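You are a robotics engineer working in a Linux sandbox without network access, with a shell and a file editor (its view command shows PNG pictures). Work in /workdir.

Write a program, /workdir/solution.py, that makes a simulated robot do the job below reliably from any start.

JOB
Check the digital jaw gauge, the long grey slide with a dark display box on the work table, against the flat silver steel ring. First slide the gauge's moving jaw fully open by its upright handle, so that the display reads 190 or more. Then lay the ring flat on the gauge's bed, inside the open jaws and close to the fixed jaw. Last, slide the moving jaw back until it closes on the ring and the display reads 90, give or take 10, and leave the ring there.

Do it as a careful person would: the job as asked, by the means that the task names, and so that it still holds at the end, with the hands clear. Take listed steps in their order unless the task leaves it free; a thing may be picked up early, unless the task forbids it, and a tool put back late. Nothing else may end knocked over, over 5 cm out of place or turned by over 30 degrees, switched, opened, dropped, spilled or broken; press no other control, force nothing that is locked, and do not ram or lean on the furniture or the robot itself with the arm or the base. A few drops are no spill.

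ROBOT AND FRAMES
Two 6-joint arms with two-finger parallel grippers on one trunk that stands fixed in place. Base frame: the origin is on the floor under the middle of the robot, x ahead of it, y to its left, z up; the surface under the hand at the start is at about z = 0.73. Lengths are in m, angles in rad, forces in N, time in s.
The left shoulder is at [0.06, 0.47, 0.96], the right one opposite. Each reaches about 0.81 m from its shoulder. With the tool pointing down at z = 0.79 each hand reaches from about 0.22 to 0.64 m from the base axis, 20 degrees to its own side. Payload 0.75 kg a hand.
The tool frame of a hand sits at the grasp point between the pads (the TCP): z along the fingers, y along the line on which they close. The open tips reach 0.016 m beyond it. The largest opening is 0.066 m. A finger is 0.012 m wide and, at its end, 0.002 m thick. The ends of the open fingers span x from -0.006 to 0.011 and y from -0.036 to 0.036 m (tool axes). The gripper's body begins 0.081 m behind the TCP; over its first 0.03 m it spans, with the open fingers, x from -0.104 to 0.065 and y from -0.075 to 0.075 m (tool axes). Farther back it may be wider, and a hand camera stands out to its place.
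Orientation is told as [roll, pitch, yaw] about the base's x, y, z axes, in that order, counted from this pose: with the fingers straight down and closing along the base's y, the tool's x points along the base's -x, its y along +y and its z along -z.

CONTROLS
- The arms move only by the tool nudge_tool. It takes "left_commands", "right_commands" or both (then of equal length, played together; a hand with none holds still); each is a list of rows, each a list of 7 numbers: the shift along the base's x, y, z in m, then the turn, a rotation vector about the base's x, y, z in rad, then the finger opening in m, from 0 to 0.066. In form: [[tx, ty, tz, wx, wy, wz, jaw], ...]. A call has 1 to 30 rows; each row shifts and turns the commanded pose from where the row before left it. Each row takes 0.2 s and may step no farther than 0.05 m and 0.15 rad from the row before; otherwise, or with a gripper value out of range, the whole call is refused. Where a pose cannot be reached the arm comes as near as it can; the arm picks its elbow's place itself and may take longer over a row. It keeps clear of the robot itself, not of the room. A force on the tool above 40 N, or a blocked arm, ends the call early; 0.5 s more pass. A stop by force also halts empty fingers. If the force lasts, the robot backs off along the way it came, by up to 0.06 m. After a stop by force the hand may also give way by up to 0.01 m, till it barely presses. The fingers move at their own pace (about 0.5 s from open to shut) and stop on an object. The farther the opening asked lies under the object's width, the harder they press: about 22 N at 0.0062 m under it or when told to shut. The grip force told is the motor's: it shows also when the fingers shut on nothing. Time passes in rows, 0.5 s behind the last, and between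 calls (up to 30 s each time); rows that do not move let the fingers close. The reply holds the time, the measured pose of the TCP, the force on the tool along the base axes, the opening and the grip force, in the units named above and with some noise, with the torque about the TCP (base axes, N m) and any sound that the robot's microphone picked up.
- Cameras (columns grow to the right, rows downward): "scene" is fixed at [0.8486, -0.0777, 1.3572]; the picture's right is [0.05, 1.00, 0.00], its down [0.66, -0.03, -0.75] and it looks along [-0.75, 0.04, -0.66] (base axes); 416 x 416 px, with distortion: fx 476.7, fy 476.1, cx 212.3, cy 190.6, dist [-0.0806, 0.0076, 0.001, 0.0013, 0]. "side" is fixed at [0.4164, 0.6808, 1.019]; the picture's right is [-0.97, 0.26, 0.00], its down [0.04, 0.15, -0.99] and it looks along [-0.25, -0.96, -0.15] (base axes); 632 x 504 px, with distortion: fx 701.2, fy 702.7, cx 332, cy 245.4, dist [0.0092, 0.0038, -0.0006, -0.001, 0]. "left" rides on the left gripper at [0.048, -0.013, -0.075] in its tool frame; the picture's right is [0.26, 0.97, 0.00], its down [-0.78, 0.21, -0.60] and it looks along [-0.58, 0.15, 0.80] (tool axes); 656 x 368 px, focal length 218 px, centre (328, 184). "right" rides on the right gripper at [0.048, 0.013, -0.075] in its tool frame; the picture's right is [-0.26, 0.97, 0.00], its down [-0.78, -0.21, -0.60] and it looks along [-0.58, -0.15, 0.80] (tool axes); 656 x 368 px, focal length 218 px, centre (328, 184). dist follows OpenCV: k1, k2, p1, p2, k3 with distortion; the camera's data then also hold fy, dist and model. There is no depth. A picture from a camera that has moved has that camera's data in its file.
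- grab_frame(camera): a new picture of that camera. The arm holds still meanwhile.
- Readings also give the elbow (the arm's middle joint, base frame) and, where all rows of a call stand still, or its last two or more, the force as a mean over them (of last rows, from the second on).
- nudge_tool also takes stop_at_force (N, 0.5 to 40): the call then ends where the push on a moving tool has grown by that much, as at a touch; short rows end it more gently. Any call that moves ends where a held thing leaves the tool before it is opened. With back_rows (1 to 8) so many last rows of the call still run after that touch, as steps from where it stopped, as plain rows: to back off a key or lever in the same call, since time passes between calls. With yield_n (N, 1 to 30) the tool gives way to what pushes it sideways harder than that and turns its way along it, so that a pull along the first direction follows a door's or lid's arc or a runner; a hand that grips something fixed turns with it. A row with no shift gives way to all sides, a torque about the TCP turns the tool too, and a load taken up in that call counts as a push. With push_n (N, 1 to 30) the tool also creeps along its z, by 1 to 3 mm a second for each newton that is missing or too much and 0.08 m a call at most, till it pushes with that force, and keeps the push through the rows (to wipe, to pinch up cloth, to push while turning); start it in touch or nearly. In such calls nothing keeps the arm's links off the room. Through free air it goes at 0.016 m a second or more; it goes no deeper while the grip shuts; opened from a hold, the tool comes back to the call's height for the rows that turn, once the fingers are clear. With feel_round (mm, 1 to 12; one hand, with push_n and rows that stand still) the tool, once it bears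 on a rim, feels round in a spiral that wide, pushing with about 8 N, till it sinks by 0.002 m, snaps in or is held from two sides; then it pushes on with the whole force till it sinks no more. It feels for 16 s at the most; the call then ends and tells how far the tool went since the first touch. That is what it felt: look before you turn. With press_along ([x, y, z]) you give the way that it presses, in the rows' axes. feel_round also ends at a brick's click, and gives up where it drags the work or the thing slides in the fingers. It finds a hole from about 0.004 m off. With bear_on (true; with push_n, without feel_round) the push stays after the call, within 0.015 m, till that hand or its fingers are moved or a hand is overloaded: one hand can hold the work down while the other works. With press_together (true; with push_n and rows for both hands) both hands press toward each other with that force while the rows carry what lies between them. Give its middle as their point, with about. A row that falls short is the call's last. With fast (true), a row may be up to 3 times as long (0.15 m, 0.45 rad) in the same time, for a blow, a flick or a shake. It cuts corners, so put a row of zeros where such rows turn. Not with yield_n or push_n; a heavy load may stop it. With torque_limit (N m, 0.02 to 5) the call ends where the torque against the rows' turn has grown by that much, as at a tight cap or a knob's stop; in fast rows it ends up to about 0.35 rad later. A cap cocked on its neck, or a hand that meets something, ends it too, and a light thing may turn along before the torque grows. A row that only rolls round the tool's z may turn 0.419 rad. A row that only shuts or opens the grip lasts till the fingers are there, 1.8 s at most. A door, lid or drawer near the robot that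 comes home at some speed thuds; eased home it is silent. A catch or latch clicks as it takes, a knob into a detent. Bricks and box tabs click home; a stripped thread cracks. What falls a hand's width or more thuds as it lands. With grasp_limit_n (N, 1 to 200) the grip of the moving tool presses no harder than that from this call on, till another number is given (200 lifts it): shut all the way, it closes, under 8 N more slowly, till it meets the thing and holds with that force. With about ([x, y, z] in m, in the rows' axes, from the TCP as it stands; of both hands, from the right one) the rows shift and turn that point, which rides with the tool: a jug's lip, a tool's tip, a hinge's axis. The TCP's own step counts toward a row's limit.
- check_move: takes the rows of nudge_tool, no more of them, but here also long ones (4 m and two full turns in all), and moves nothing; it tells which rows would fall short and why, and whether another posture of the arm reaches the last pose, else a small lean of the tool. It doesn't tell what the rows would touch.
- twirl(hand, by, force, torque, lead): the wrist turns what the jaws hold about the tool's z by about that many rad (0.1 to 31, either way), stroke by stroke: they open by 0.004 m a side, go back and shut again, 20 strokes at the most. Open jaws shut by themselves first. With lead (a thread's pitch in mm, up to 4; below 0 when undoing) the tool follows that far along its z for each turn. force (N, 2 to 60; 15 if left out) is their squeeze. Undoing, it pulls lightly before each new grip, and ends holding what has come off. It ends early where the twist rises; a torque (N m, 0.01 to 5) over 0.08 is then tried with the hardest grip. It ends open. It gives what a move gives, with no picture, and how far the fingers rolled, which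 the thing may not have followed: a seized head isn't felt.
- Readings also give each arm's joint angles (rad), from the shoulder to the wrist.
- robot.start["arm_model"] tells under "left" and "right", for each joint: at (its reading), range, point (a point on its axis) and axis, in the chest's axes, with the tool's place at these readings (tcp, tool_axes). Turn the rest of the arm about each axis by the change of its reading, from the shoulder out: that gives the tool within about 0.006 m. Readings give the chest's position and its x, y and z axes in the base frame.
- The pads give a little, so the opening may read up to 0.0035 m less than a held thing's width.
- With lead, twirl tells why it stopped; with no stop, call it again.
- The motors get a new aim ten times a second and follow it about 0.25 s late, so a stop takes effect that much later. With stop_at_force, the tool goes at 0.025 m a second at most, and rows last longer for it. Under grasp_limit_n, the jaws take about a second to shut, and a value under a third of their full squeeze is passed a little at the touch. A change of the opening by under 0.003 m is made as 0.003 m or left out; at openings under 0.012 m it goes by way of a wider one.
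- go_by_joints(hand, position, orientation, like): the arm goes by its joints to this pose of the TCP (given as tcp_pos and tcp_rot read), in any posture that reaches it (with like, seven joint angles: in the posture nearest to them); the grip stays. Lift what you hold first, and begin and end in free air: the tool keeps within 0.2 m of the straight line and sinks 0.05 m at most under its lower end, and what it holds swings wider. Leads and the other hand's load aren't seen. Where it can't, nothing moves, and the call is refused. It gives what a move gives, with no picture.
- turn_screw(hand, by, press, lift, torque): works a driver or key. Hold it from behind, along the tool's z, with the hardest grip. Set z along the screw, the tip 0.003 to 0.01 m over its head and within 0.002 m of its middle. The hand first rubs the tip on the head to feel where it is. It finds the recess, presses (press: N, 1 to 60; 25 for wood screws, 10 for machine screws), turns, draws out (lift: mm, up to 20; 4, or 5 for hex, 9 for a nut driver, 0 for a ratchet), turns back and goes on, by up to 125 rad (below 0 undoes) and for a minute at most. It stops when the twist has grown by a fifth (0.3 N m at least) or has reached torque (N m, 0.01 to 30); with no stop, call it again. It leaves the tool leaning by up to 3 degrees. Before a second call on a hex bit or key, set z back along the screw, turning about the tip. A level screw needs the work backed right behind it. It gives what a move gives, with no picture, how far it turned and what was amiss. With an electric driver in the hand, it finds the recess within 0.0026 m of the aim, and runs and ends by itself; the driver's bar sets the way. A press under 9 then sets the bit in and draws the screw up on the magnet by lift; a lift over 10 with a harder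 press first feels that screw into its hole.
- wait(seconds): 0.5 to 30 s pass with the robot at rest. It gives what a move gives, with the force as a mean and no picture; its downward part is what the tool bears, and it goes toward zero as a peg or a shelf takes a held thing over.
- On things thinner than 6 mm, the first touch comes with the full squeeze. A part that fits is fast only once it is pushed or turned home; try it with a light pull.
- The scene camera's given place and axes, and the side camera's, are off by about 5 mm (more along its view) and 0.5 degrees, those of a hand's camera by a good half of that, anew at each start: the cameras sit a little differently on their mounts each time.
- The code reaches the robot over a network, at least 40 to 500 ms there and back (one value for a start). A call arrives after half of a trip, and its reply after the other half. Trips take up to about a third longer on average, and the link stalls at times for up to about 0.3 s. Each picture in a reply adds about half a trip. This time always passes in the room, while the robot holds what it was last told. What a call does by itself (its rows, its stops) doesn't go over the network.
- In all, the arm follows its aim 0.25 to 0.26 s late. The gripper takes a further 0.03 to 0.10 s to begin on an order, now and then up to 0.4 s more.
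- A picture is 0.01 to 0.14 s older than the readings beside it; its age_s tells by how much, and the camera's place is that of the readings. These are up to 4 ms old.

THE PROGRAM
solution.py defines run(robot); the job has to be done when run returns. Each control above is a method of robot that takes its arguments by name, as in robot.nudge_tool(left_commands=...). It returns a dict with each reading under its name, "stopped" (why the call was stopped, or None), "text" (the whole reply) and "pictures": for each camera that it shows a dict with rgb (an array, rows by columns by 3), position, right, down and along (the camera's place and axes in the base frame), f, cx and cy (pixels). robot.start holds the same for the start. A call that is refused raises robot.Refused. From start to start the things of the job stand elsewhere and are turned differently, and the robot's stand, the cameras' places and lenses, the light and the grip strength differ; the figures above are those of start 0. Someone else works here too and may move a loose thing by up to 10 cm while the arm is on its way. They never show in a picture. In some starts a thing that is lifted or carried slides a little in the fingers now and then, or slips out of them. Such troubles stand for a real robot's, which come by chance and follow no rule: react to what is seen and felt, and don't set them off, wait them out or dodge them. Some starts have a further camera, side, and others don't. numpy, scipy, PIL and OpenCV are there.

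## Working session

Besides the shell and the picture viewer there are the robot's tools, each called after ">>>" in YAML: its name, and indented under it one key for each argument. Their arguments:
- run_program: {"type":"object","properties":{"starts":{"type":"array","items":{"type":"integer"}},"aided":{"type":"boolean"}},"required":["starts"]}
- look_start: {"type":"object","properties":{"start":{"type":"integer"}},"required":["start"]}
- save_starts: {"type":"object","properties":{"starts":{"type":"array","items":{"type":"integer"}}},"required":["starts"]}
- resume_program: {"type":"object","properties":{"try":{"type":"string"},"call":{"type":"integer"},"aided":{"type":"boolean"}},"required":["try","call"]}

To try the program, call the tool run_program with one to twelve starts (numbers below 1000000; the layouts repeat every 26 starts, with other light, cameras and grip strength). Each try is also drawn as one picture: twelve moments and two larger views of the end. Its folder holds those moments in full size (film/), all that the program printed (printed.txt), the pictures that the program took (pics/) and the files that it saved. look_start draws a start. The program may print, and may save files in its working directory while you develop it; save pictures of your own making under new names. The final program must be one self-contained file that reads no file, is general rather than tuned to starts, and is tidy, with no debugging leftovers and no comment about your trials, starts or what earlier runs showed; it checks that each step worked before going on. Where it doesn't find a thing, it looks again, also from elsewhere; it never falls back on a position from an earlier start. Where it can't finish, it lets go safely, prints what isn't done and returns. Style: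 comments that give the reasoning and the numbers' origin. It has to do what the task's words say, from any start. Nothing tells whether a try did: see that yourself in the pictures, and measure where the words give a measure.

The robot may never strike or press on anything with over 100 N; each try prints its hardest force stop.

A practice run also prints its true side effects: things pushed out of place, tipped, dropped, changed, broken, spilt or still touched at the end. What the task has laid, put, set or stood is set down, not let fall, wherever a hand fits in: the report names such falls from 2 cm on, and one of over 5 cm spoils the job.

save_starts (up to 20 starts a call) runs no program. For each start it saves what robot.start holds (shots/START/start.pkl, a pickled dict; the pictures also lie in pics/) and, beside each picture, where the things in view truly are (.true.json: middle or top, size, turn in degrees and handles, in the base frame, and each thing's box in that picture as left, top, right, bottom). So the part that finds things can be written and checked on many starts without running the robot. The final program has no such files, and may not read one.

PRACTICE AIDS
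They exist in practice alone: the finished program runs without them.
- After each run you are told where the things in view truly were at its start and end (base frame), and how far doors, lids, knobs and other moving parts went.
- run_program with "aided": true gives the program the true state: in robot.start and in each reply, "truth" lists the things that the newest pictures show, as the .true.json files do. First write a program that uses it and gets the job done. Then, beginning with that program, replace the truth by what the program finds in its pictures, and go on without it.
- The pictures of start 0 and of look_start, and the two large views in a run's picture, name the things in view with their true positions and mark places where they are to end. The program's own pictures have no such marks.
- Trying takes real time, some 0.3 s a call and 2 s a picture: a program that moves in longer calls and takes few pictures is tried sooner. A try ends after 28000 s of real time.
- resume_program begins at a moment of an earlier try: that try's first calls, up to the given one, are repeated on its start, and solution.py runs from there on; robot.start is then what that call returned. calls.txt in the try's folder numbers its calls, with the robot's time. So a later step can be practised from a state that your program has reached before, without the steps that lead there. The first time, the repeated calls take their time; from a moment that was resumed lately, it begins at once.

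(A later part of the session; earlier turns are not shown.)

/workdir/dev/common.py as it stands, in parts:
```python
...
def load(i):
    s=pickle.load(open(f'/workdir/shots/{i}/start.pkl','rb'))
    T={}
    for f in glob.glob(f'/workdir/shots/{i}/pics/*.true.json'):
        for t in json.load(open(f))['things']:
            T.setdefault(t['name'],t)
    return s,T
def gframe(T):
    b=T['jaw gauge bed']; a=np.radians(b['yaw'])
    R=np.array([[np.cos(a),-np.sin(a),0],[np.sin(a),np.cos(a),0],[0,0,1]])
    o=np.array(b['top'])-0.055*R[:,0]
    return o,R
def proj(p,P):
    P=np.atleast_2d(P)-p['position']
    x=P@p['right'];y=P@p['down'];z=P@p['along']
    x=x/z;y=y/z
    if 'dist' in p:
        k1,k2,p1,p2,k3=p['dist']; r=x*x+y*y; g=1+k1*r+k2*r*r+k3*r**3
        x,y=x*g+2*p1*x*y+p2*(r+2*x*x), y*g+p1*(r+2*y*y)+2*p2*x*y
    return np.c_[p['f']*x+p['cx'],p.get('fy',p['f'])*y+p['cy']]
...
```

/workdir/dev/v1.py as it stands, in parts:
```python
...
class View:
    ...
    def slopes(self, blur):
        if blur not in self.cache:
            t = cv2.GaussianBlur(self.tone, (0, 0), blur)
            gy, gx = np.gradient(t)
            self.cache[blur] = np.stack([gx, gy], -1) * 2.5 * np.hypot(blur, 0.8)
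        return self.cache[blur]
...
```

View /workdir/dev/a.png

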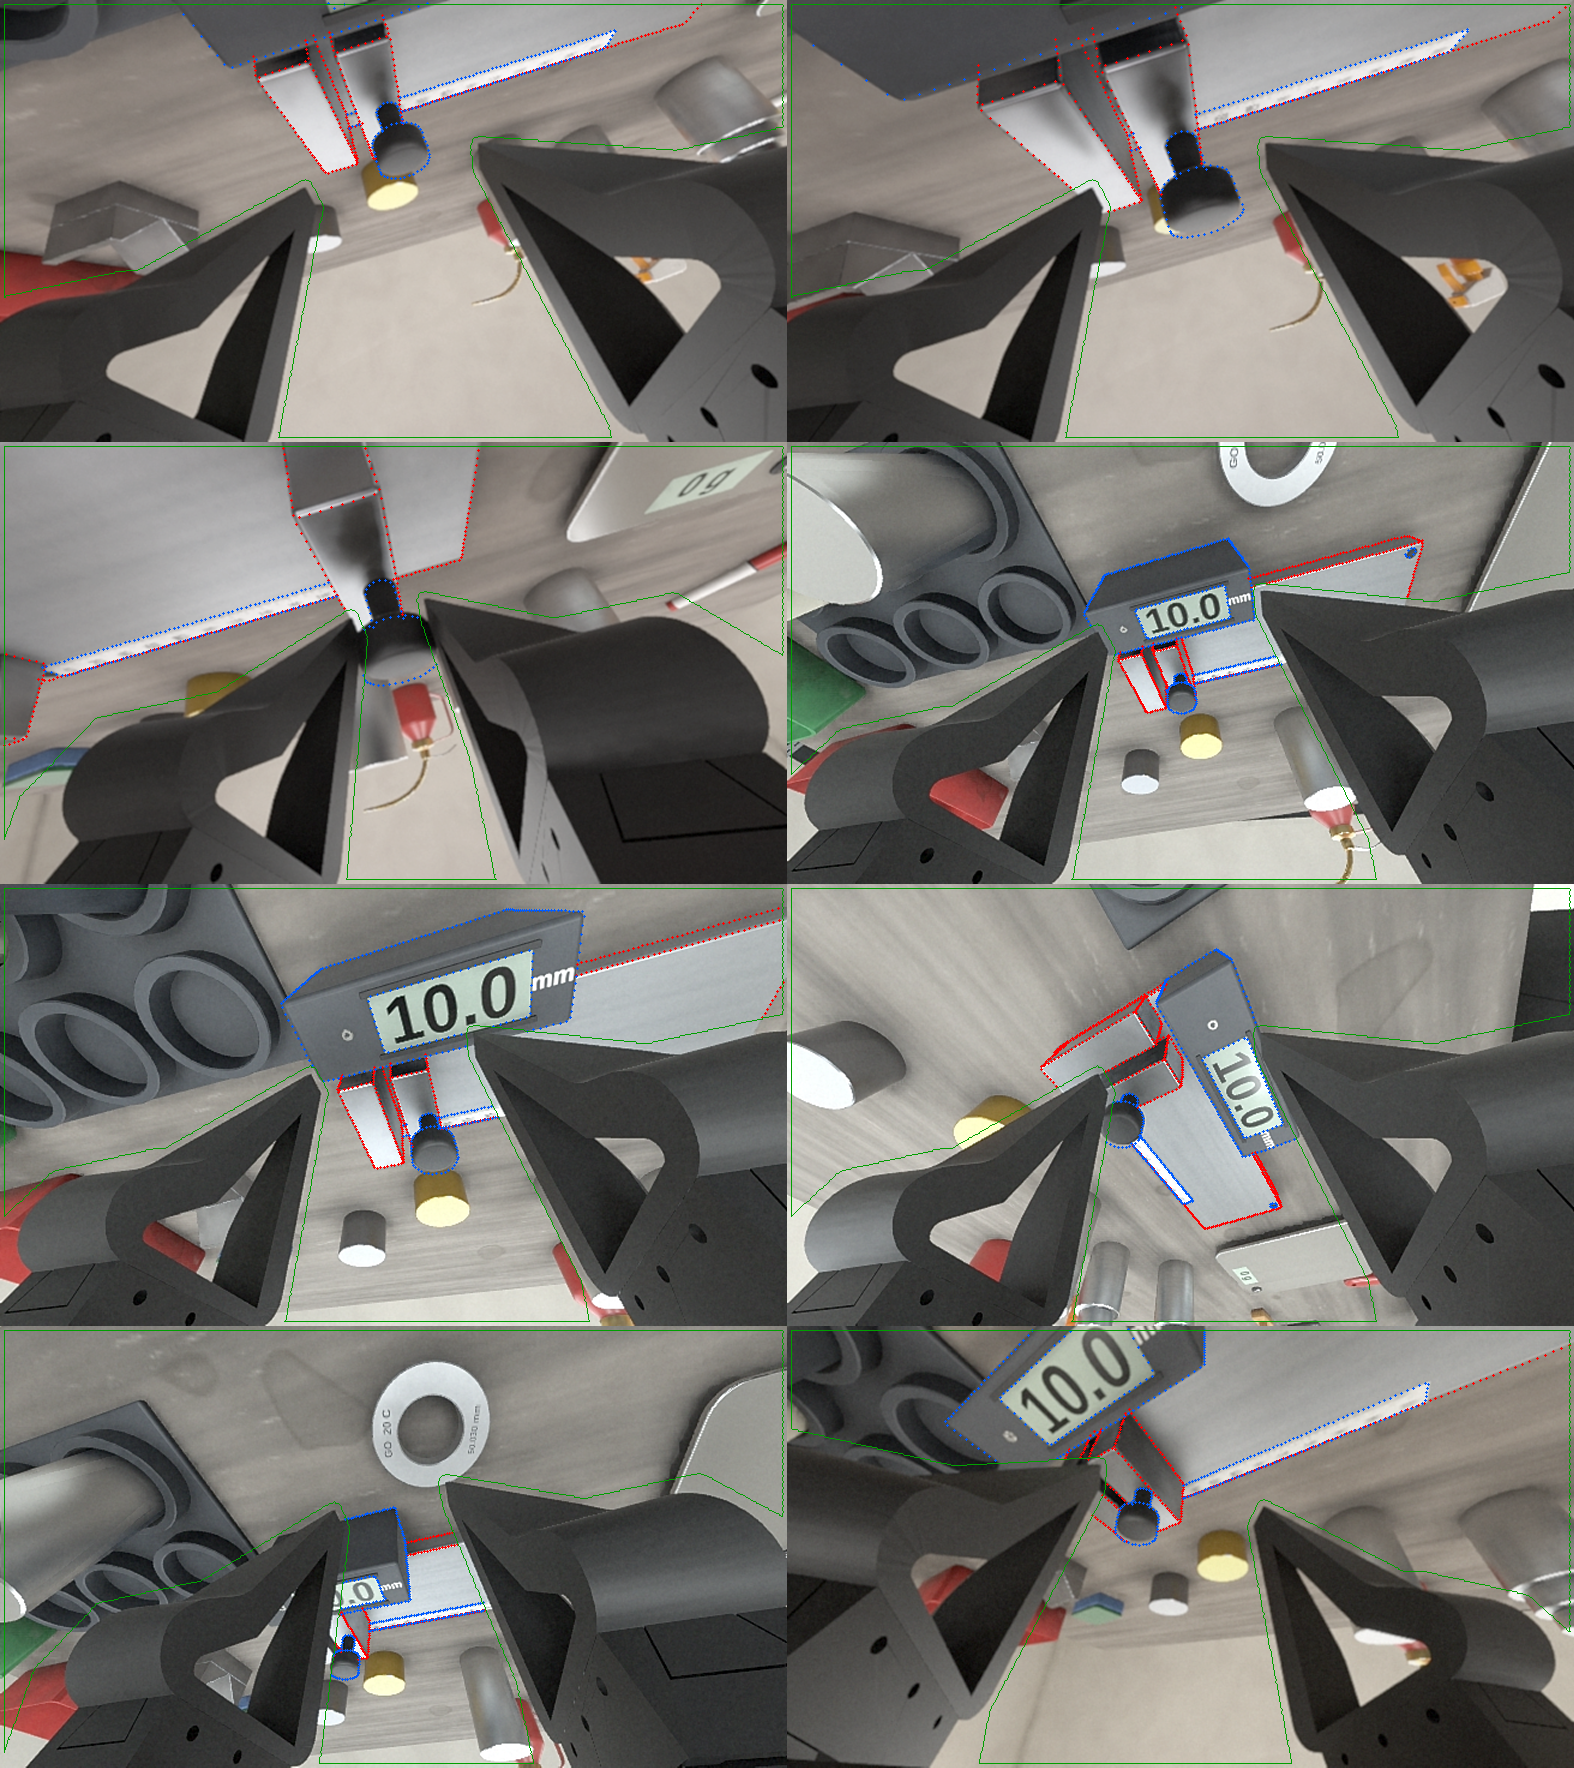

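```bash
cd /workdir; cat > dev/p1_vision.py <<'E'
"""Check the jaw gauge against the ring: open the jaw, lay the ring on the bed, close the jaw.

The arms are soft and their readings are degrees off, so nothing is done blind: the outlines of
the gauge and the ring are fitted to the pictures, and that tells where each hand truly is.
Lengths are in m and angles in rad.
"""
from collections import namedtuple

import cv2
import numpy as np
from scipy.ndimage import maximum_filter
from scipy.spatial.transform import Rotation

UP = np.array([0.0, 0.0, 1.0])
TABLE = 0.73  # height of the work table, from the task

# The gauge, measured in pictures. Its frame: origin on the bed at the middle of the fixed jaw's
# face, u the way the jaw opens, v towards the display box, z up. Boxes are (u0, u1, v0, v1, z0, z1).
BED_HEIGHT = 0.022
BED = (-0.023, 0.2745, -0.055, 0.0545, -BED_HEIGHT, 0.0)
FIXED_JAW = (-0.0238, 0.0, -0.0395, 0.0395, 0.0, 0.0475)
MOVING_JAW = (0.0008, 0.0248, -0.0395, 0.0395, 0.0, 0.0475)  # with the jaws shut
DISPLAY_BOX = (-0.0238, 0.1045, 0.056, 0.0995, -BED_HEIGHT, 0.063)
DISPLAY = (0.0154, 0.0856, 0.064, 0.092, 0.0644, 0.0644)
RULER = (-0.0095, 0.2107, -0.055, -0.041, 0.0, 0.0)
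KNOB_U, KNOB_RADIUS, KNOB_Z, STEM_RADIUS = 0.0174, 0.0133, (0.069, 0.083), 0.0058
FULL_GAP = 0.2  # the slide's travel; the display shows the gap in mm

# The ring: 90 mm across with a 50 mm bore. Its edges are chamfered, so its top face is narrower.
RING_OUTER, RING_INNER, RING_HEIGHT, CHAMFER = 0.045, 0.025, 0.018, 0.0007
RING_WEIGHT = 6.1  # N, for that volume of steel

# A finger in the tool frame, y counted outwards from half the opening: the corners of its
# outline as the hand's camera sees it, and two convex bodies that cover the whole of it.
FINGER_OUTLINE = np.array([[0.0158, 0.017, -0.02], [0.0084, 0.0005, 0.0163],
                           [-0.0015, 0.0003, 0.016], [-0.0201, 0.0053, -0.035]])
FINGER_BODIES = (
    np.vstack([FINGER_OUTLINE[1:3], [[0.019, 0.024, -0.036], [0.02, 0.003, -0.04],
                                     [-0.03, 0.008, -0.062], [-0.03, 0.025, -0.062]]]),
    np.array([[x, y, z] for y in (0.003, 0.026) for x, z in (
        (0.018, -0.036), (0.029, -0.047), (0.028, -0.058), (0.018, -0.075),
        (-0.025, -0.065), (-0.025, -0.09))]))


# ---------------------------------------------------------------------------------- geometry

def unit(v):
    return v / np.maximum(np.linalg.norm(v, axis=-1, keepdims=True), 1e-12)


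def turn(vector):
    return Rotation.from_rotvec(vector).as_matrix()


def turn_vector(matrix):
    return Rotation.from_matrix(matrix).as_rotvec()


def tipped(normal):
    """The least turn that takes the vertical to this normal."""
    return turn(unit(np.cross(UP, normal)) * np.arccos(np.clip(normal[2], -1, 1)))


class Pose(namedtuple("Pose", "p R")):
    """A place and three axes (the columns of R)."""

    def out(self, points):
        return np.asarray(points) @ self.R.T + self.p

    def into(self, points):
        return (np.asarray(points) - self.p) @ self.R

    def times(self, other):
        return Pose(self.out(other.p), self.R @ other.R)

    def inverse(self):
        return Pose(-self.p @ self.R, self.R.T)

    def shifted(self, by):
        return Pose(self.p + by, self.R)

    def apart(self, other):
        """Distance and angle to another pose."""
        return np.linalg.norm(self.p - other.p), np.linalg.norm(turn_vector(self.R.T @ other.R))


# ---------------------------------------------------------------------------------- outlines
# An outline is an array with a row for each point on an edge: place (3), direction (3), tone
# (+1 if the edge is brighter on its left, -1 if darker, 0 if unknown, as on bare metal) and
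# whether it slides with the moving jaw.

Solid = namedtuple("Solid", "foot z0 z1 tone slides")  # an upright prism on a convex foot


def block(box, tone, u=0.0, slides=0):
    u0, u1, v0, v1, z0, z1 = box
    return Solid(np.array([[u0, v0], [u1, v0], [u1, v1], [u0, v1]]) + [u, 0], z0, z1, tone, slides)


def circle(radius, count):
    angles = (np.arange(count) + 0.5) * 2 * np.pi / count
    return radius * np.c_[np.cos(angles), np.sin(angles), np.zeros(count)]


def gauge_solids(gap):
    """The gauge's parts; with no gap given, only those that stand still."""
    solids = [block(BED, 0), block(FIXED_JAW, 0), block(DISPLAY_BOX, -1)]
    if gap is not None:
        middle = [gap + KNOB_U, 0]
        solids += [block(MOVING_JAW, 0, gap, 1),
                   Solid(circle(1.02 * KNOB_RADIUS, 16)[:, :2] + middle, *KNOB_Z, -1, 1),
                   Solid(circle(1.08 * STEM_RADIUS, 8)[:, :2] + middle, MOVING_JAW[5], KNOB_Z[0], -1, 1)]
    return solids


def faces(solid):
    """Outward normals and offsets of the sides, the top and the bottom."""
    way = unit(np.roll(solid.foot, -1, 0) - solid.foot)
    sides = np.c_[way[:, 1], -way[:, 0], np.zeros(len(way))]
    return np.vstack([sides, UP, -UP]), np.r_[(sides[:, :2] * solid.foot).sum(1), solid.z1, -solid.z0]


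def hidden(points, eye, solids):
    """Which points lie behind the solids. These are taken 1 mm smaller, to spare their own edges."""
    behind = np.zeros(len(points), bool)
    for solid in solids:
        normals, offsets = faces(solid)
        a, b = points @ normals.T - offsets + 0.001, normals @ eye - offsets + 0.001
        with np.errstate(all="ignore"):
            t = a / (a - b)
        enter = np.where(a > 0, np.where(b < a, t, np.inf), 0).max(1)
        behind |= enter < np.where((a <= 0) & (b > 0), t, 1).min(1)
    return behind


def edge(a, b, tone, slides=0, step=0.004):
    count = max(1, round(np.linalg.norm(b - a) / step))
    along = (np.arange(count)[:, None] + 0.5) / count
    return np.hstack([a + along * (b - a), np.tile(np.r_[unit(b - a), tone, slides], (count, 1))])


def top_edges(solid, step=0.004):
    corners = np.c_[solid.foot, np.full(len(solid.foot), solid.z1)]
    return [edge(a, b, solid.tone, solid.slides, step) for a, b in zip(corners, np.roll(corners, -1, 0))]


def solid_edges(solid, eye):
    """A solid's silhouette; on metal also the edges between faces, which shine differently."""
    normals, offsets = faces(solid)
    front, n = normals @ eye > offsets, len(solid.foot)
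    low, high = (np.c_[solid.foot, np.full(n, z)] for z in (solid.z0, solid.z1))
    edges = []
    for i in range(n):
        j = (i + 1) % n
        for a, b, left, right in ((high[i], high[j], n, i), (low[i], low[j], i, n + 1), (low[j], high[j], i, j)):
            if front[left] != front[right] or (front[left] and solid.tone == 0):
                edges.append(edge(a, b, solid.tone if front[left] else -solid.tone, solid.slides))
    return edges


def placed(outline, pose):
    return np.hstack([pose.out(outline[:, :3]), outline[:, 3:6] @ pose.R.T, outline[:, 6:]])


def gauge_outline(gauge, gap, eye):
    """The edges of the gauge that can be seen from eye."""
    eye, solids = gauge.into(eye), gauge_solids(gap)
    outline = np.vstack([e for s in solids for e in solid_edges(s, eye)]
                        + top_edges(block(DISPLAY, 1)) + top_edges(block(RULER, 1)))
    return placed(outline[~hidden(outline[:, :3], eye, solids)], gauge)


def round_edge(radius, z, tone, count):
    points = circle(radius, count)
    return np.hstack([points + z * UP, unit(np.cross(UP, points)), np.tile([tone, 0], (count, 1))])


def ring_outline(ring, eye, tone):
    """The ring's edges seen from eye; its frame lies in the middle of its top face.

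    Against the table the top is the brighter (tone 1); against the bed it may be either (0).
    """
    eye = ring.into(eye)
    outer, inner = round_edge(RING_OUTER, -RING_HEIGHT, 0, 32), round_edge(RING_INNER, -RING_HEIGHT, 0, 20)
    # The lower edges show where the outer wall faces the eye, and through the bore.
    facing = (unit(outer[:, :2]) * (eye - outer[:, :3])[:, :2]).sum(1) > 0.15 * eye[2]
    at_top = inner[:, :3] + (eye - inner[:, :3]) * RING_HEIGHT / (eye[2] + RING_HEIGHT)
    through = np.linalg.norm(at_top[:, :2], axis=1) < RING_INNER - 0.003
    return placed(np.vstack([round_edge(RING_OUTER - CHAMFER, 0, tone, 72),
                             round_edge(RING_INNER + CHAMFER, 0, -tone, 56), outer[facing], inner[through]]), ring)


def ring_body(ring):
    rim = circle(RING_OUTER, 16)
    return ring.out(np.vstack([rim, rim - RING_HEIGHT * UP]))


def finger_points(points, opening, side):
    return (points + [0, opening / 2, 0]) * [1, side, 1]


def finger_outline(opening):
    edges = []
    for side in (1, -1):
        corners = finger_points(FINGER_OUTLINE, opening, side)
        edges += [edge(a, b, -side, step=0.002) for a, b in zip(corners, corners[1:])]
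    return np.vstack(edges)


# ---------------------------------------------------------------------------------- pictures

def camera_pose(picture):
    axes = np.array([picture[k] for k in ("right", "down", "along")], float).T
    return Pose(np.array(picture["position"], float), Rotation.from_matrix(axes).as_matrix())


def slopes_of(tone, blur):
    """The tone's gradient, scaled so that on an edge it equals the edge's contrast."""
    down, right = np.gradient(cv2.GaussianBlur(tone, (0, 0), blur))
    return np.stack([right, down], -1) * np.float32(2.5 * np.hypot(blur, 0.8))


def edginess(slope, normal, tone):
    """1 on a clear edge of this direction and tone, about 0 on plain or random ground.

    A contrast of 7 % counts half: more than grain, less than metal against metal.
    """
    across = slope[..., 0] * normal[..., 0] + slope[..., 1] * normal[..., 1]
    total = slope[..., 0] ** 2 + slope[..., 1] ** 2
    score = (2 * across ** 2 - total) / (total + 0.07 ** 2)
    return np.where(across * tone < 0, -0.5 * np.abs(score), score)


class View:
    """A picture, the pose of its camera, and a mask of the pixels that nothing known covers."""

    def __init__(self, picture, pose):
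        self.rgb, self.pose, self.dist = picture["rgb"], pose, picture.get("dist")
        self.focal = np.array([picture["f"], picture.get("fy", picture["f"])])
        self.centre = np.array([picture["cx"], picture["cy"]]) - 0.5
        # Logarithms make contrast independent of the light; blue against red lifts steel off wood.
        log = np.log(self.rgb.astype(np.float32) + 20)
        self.tone = log.mean(2) + 0.8 * (log[..., 2] - log[..., 0])
        self.slopes = {blur: slopes_of(self.tone, blur) for blur in (0.9, 1.5, 2.5)}
        self.clear = np.zeros(self.tone.shape, np.uint8)
        self.clear[3:-3, 3:-3] = 1

    def project(self, points):
        q = self.pose.into(points)
        xy = q[..., :2] / np.maximum(q[..., 2:], 1e-3)
        if self.dist is not None:
            k1, k2, p1, p2, k3 = self.dist
            x, y = xy[..., 0], xy[..., 1]
            r = np.minimum(x * x + y * y, 1.0)
            radial = 1 + r * (k1 + r * (k2 + r * k3))
            xy = np.stack([x * radial + 2 * p1 * x * y + p2 * (r + 2 * x * x),
                           y * radial + 2 * p2 * x * y + p1 * (r + 2 * y * y)], -1)
        return np.where(q[..., 2:] > 0.005, np.clip(xy * self.focal + self.centre, -9e3, 9e3), -1e4)

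    def index(self, pixels):
        height, width = self.clear.shape
        return (np.clip(pixels[..., 1] + 0.5, 0, height - 1).astype(int),
                np.clip(pixels[..., 0] + 0.5, 0, width - 1).astype(int))

    def shows(self, points):
        return self.clear[self.index(self.project(points))] > 0

    def normals(self, points, ways):
        along = unit(self.project(points + 1e-4 * ways) - self.project(points))
        return np.stack([along[..., 1], -along[..., 0]], -1)

    def cover(self, points):
        """Leaves out the pixels of a convex body, and 5 more round it."""
        pixels = self.project(points)
        pixels = pixels[pixels[:, 0] > -1e4]
        if len(pixels) > 2:
            hull = cv2.convexHull(pixels.round().astype(np.int32))
            cv2.fillConvexPoly(self.clear, hull, 0)
            cv2.polylines(self.clear, [hull], True, 0, 10)

    def sample(self, image, pixels):
        pixels = pixels.astype(np.float32)
        return cv2.remap(image, pixels[..., 0], pixels[..., 1], cv2.INTER_LINEAR, borderMode=cv2.BORDER_REPLICATE)

    def match(self, points, ways, tones, reach):
        """For each point: pixel, normal, distance to the best edge across it, and that edge's worth."""
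        pixels, normals = self.project(points), self.normals(points, ways)
        offsets = np.arange(-reach, reach + 0.1, 0.5)
        at = pixels[:, None] + offsets[:, None] * normals[:, None]
        slope, tones = self.sample(self.slopes[0.9], at), tones[:, None]
        across = (slope * normals[:, None]).sum(-1)
        strength = np.where(tones == 0, np.abs(across), across * tones)
        worth = np.clip(edginess(slope, normals[:, None], tones), 0, 1) * self.clear[self.index(at)]
        worth[:, 1:-1] *= (strength[:, 1:-1] >= strength[:, :-2]) & (strength[:, 1:-1] > strength[:, 2:])
        worth[:, [0, -1]] = 0
        merit = worth * np.sqrt(np.clip(strength, 0, 0.6)) * np.exp(-(offsets / reach) ** 2)
        i, k = np.arange(len(points)), np.clip(merit.argmax(1), 1, len(offsets) - 2)
        a, b, c = strength[i, k - 1], strength[i, k], strength[i, k + 1]
        between = np.clip(0.5 * (c - a) / np.maximum(2 * b - a - c, 1e-6), -0.5, 0.5)
        return pixels, normals, offsets[k] + 0.5 * between, worth[i, k]


# motion: how the outline had to be moved; slide: how far its sliding part had to go besides;
# hits: for each point in view, how well it lies on an edge (0 to 1); doubt: what stays uncertain.
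Fit = namedtuple("Fit", "motion slide hits doubt")


def fit(view, outline, pivot, doubt, slide_way=np.zeros(3)):
    """Lays an outline on a picture's edges.

    doubt holds the standard deviations of the shift (3), the turn about pivot (3) and the slide.
    Random trials within it find the right basin; least squares on the edges then finishes.
    """
    doubt = np.maximum(doubt, 1e-6)
    random = np.random.default_rng(0)
    few = outline[::max(1, len(outline) // 150)]
    normals = view.normals(few[:, :3], few[:, 3:6])

    def moved(rows, x):
        points = rows[:, :3] - pivot + x[:, 6, None, None] * rows[:, 7:] * slide_way
        return points @ turn(x[:, 3:6]).transpose(0, 2, 1) + pivot + x[:, None, :3]

    def scores(x, blur):
        at = view.index(view.project(moved(few, x)))
        score = edginess(view.slopes[blur][at], normals, few[:, 6]) * view.clear[at]
        return score.mean(1) - 0.003 * ((x / doubt) ** 2).sum(1)

    trials = random.normal(size=(3000, 7)) * doubt
    trials = trials[np.argsort(-scores(trials, 2.5))[:40]]
    for share, blur in ((0.3, 2.5), (0.15, 1.5), (0.07, 1.5)):
        near = trials[:, None] + random.normal(size=(len(trials), 30, 7)) * doubt * share
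        near[:, 0] = trials
        score = scores(near.reshape(-1, 7), blur).reshape(len(trials), -1)
        order = np.argsort(-score.max(1))[:len(trials) // 2]
        trials = near[order, score[order].argmax(1)]

    best, best_merit = None, -np.inf
    for x in np.vstack([trials, np.zeros(7)]):
        for reach in (7, 5, 4, 3, 2.5, 2.5):  # pixels
            points = moved(outline, x + np.vstack([np.zeros(7), 1e-5 * np.eye(7)]))
            pixels, across, miss, worth = view.match(
                points[0], outline[:, 3:6] @ turn(x[3:6]).T, outline[:, 6], reach)
            rates = ((view.project(points[1:]) - pixels) * across).sum(-1).T / 1e-5
            step = np.zeros(7)
            for _ in range(3):
                # Neighbouring points err together, so each counts as if 2 pixels uncertain.
                weight = worth / (1 + ((miss - rates @ step) / (0.35 * reach)) ** 2) / 2.0 ** 2
                firmness = rates.T @ (weight[:, None] * rates) + np.diag(doubt ** -2)
                step = np.linalg.solve(firmness, rates.T @ (weight * miss) - x / doubt ** 2)
            x = x + step
        hits = np.where(view.shows(points[0]), worth * np.exp(-((miss - rates @ step) / 1.5) ** 2), np.nan)
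        merit = np.nansum(hits - 0.25) - 0.5 * ((x / doubt) ** 2).sum()
        if merit > best_merit:
            motion = Pose(pivot + x[:3] - turn(x[3:6]) @ pivot, turn(x[3:6]))
            best, best_merit = Fit(motion, x[6], hits, np.sqrt(np.diag(np.linalg.inv(firmness)))), merit
    return best


def quality(hits, least):
    """The share of an outline that lies on edges; with fewer than least points in view it falls."""
    return np.nansum(hits) / max(np.isfinite(hits).sum(), least)


def sweep(view, outline, height, yaws, count):
    """Tries a level outline all over the table, in views from above; gives the best poses."""
    cell, pad = 0.003, 110
    xs, ys = np.arange(0.05, 0.85, cell), np.arange(-0.8, 0.8, cell)  # all that the arms can reach
    x, y = np.meshgrid(xs, ys)
    plans = {}
    for z in np.unique(outline[:, 2]):
        pixels = view.project(np.stack([x, y, np.full(x.shape, height + z)], -1))
        plans[z] = slopes_of(view.sample(view.tone, pixels), 1.0) * view.clear[view.index(pixels)][..., None]
    kinds, kind_of = np.unique(outline[:, 2:7].round(6), axis=0, return_inverse=True)
    best, best_yaw = np.full(x.shape, -np.inf), np.zeros(x.shape)
    for yaw in yaws:
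        rows = placed(outline, Pose(np.zeros(3), turn(yaw * UP)))
        total = np.zeros(x.shape, np.float32)
        for kind in range(len(kinds)):
            alike = rows[kind_of.ravel() == kind]
            left = np.cross(UP, alike[0, 3:6]).astype(np.float32)
            score = np.pad(edginess(plans[alike[0, 2]], left, np.float32(alike[0, 6])), pad)
            for i, j in (alike[:, :2] / cell).round().astype(int) + pad:
                total += score[j:j + len(ys), i:i + len(xs)]
        best_yaw[total > best] = yaw
        best = np.maximum(best, total)
    peaks = np.argwhere((best == maximum_filter(best, 15)) & (best > 0))
    peaks = sorted(peaks, key=lambda at: -best[tuple(at)])[:count]
    return [Pose(np.array([xs[i], ys[j], height]), turn(best_yaw[j, i] * UP)) for j, i in peaks]


def find_gauge(view):
    """The gauge anywhere in a view, as (quality, pose). It stands level on the table."""
    marks = np.vstack([e for box in (BED, DISPLAY) for e in top_edges(block(box, 1), 0.012)]
                      + top_edges(block(DISPLAY_BOX[:5] + DISPLAY[5:], -1), 0.02))
    best = 0.0, None
    for pose in sweep(view, marks, TABLE + BED_HEIGHT, np.radians(np.arange(0, 360, 4)), 4):
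        found = fit(view, gauge_outline(pose, None, view.pose.p), pose.out([0.1, 0.03, 0]),
                    np.array([0.006, 0.006, 0.006, 0.015, 0.015, 0.04, 0]))
        if quality(found.hits, 150) > best[0]:
            p, axes = found.motion.times(pose)
            best = quality(found.hits, 150), Pose(np.r_[p[:2], pose.p[2]], turn(np.arctan2(axes[1, 0], axes[0, 0]) * UP))
    return best


def find_gap(view, gauge):
    """The opening of the jaws at which the moving jaw's edges best meet those of the view."""
    def score(gap):
        rows = gauge_outline(gauge, gap, view.pose.p)
        rows = rows[rows[:, 7] > 0]
        at = view.index(view.project(rows[:, :3]))
        on_edges = edginess(view.slopes[1.5][at], view.normals(rows[:, :3], rows[:, 3:6]), rows[:, 6])
        # The dark knob is the surest sign, so its points count threefold.
        return ((on_edges - 0.2) * view.clear[at] * (1 + 2 * np.abs(rows[:, 6]))).sum()
    return max(np.arange(0, FULL_GAP + 0.001, 0.002), key=score)


def fit_ring(view, ring, gauge, gap, shift, tilt):
    """The ring near a given pose, as (quality, pose); shift and tilt tell how far off that may be."""
    u, v, z = gauge.into(ring.p)
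    over_bed = BED[0] < u < BED[1] + RING_OUTER and abs(v) < BED[3] + RING_OUTER and z > 0.005
    outline = ring_outline(ring, view.pose.p, 0 if over_bed else 1)
    behind = hidden(gauge.into(outline[:, :3]), gauge.into(view.pose.p), gauge_solids(gap))
    if behind.mean() > 0.7:
        return 0.0, ring
    found = fit(view, outline[~behind], ring.p, np.r_[shift * np.ones(3), tilt, tilt, 0, 0])
    hits = np.full(len(outline), np.nan)
    hits[~behind] = found.hits
    p, axes = found.motion.times(ring)
    # Other round things match one circle, so the worse of the top's two counts.
    return min(quality(hits[:72], 40), quality(hits[72:128], 28)), Pose(p, tipped(axes[:, 2]))


def find_ring(view, gauge, gap):
    """The ring anywhere on the table or the bed, as (quality, pose)."""
    best = 0.0, None
    for height, tone in ((TABLE, 1), (TABLE + BED_HEIGHT, 0)):
        marks = np.vstack([round_edge(RING_OUTER - CHAMFER, 0, tone, 24), round_edge(RING_INNER + CHAMFER, 0, -tone, 24)])
        for pose in sweep(view, marks, height + RING_HEIGHT, [0.0], 3):
            best = max(best, fit_ring(view, pose, gauge, gap, 0.004, 0.06), key=lambda found: found[0])
    return best
E
cat > dev/t7.py <<'E'
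import sys; sys.path.insert(0,'/workdir/dev')
from common import load,gframe
from p1_vision import *
import time
np.set_printoptions(linewidth=200,suppress=True,precision=1)
for i in range(int(sys.argv[1]),26,2):
    s,T=load(i); o,A=gframe(T); r=np.array(T['ring gauge']['centre'])+[0,0,.009]
    for c in ('scene','side'):
        t0=time.time(); p=s['pictures'][c]; v=View(p,camera_pose(p)); q,g=find_gauge(v); t1=time.time()
        f=fit(v,gauge_outline(g,None,v.pose.p),g.p,np.array([.004]*3+[.01]*3+[0])); v.pose=f.motion.inverse().times(v.pose)
        gap=find_gap(v,g); t2=time.time(); qr,ring=find_ring(v,g,gap)
        print(i,c,'gauge %.2f'%q,(g.p-o)*1000,'%.1f'%np.degrees(turn_vector(A.T@g.R)[2]),'gap %.0f'%(gap*1000),'ring %.2f'%qr,(g.into(ring.p)-Pose(o,A).into(r))*1000,'tilt %.1f'%np.degrees(np.arccos(ring.R[2,2])),'t %.1f %.1f %.1f'%(t1-t0,t2-t1,time.time()-t2),flush=True)
E
export OMP_NUM_THREADS=1 OPENBLAS_NUM_THREADS=1; python3 dev/t7.py 0 > /tmp/a.txt 2>&1 & python3 dev/t7.py 1 > /tmp/b.txt 2>&1; wait; sort -n /tmp/a.txt /tmp/b.txt
```

```text
                                                                      ~~~~~~~~~~^^^
                                                                      ~~~~~~~~~~^^^
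                            ~~~~~^^^^^^^^^^^^^
                            ~~~~~^^^^^^^^^^^^^
                ~~~~~^^^^^^^^^^^^^^^^^^^^^^^^^^^^^^^^^^^^^^^^^^^^^^^^^^^^^^^^^^^^^^^^^^^^^^
                ~~~~~^^^^^^^^^^^^^^^^^^^^^^^^^^^^^^^^^^^^^^^^^^^^^^^^^^^^^^^^^^^^^^^^^^^^^^
    for pose in sweep(view, marks, TABLE + BED_HEIGHT, np.radians(np.arange(0, 360, 4)), 4):
    for pose in sweep(view, marks, TABLE + BED_HEIGHT, np.radians(np.arange(0, 360, 4)), 4):
    score = np.pad(edginess(plans[alike[0, 2]], left, np.float32(alike[0, 6])), pad)
    score = np.pad(edginess(plans[alike[0, 2]], left, np.float32(alike[0, 6])), pad)
    t0=time.time(); p=s['pictures'][c]; v=View(p,camera_pose(p)); q,g=find_gauge(v); t1=time.time()
    t0=time.time(); p=s['pictures'][c]; v=View(p,camera_pose(p)); q,g=find_gauge(v); t1=time.time()
  File "/workdir/dev/p1_vision.py", line 381, in sweep
  File "/workdir/dev/p1_vision.py", line 381, in sweep
  File "/workdir/dev/p1_vision.py", line 396, in find_gauge
  File "/workdir/dev/p1_vision.py", line 396, in find_gauge
  File "/workdir/dev/t7.py", line 9, in <module>
  File "/workdir/dev/t7.py", line 9, in <module>
KeyError: np.float64(0.06439999999999999)
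KeyError: np.float64(0.06439999999999999)
Traceback (most recent call last):
Traceback (most recent call last):
```

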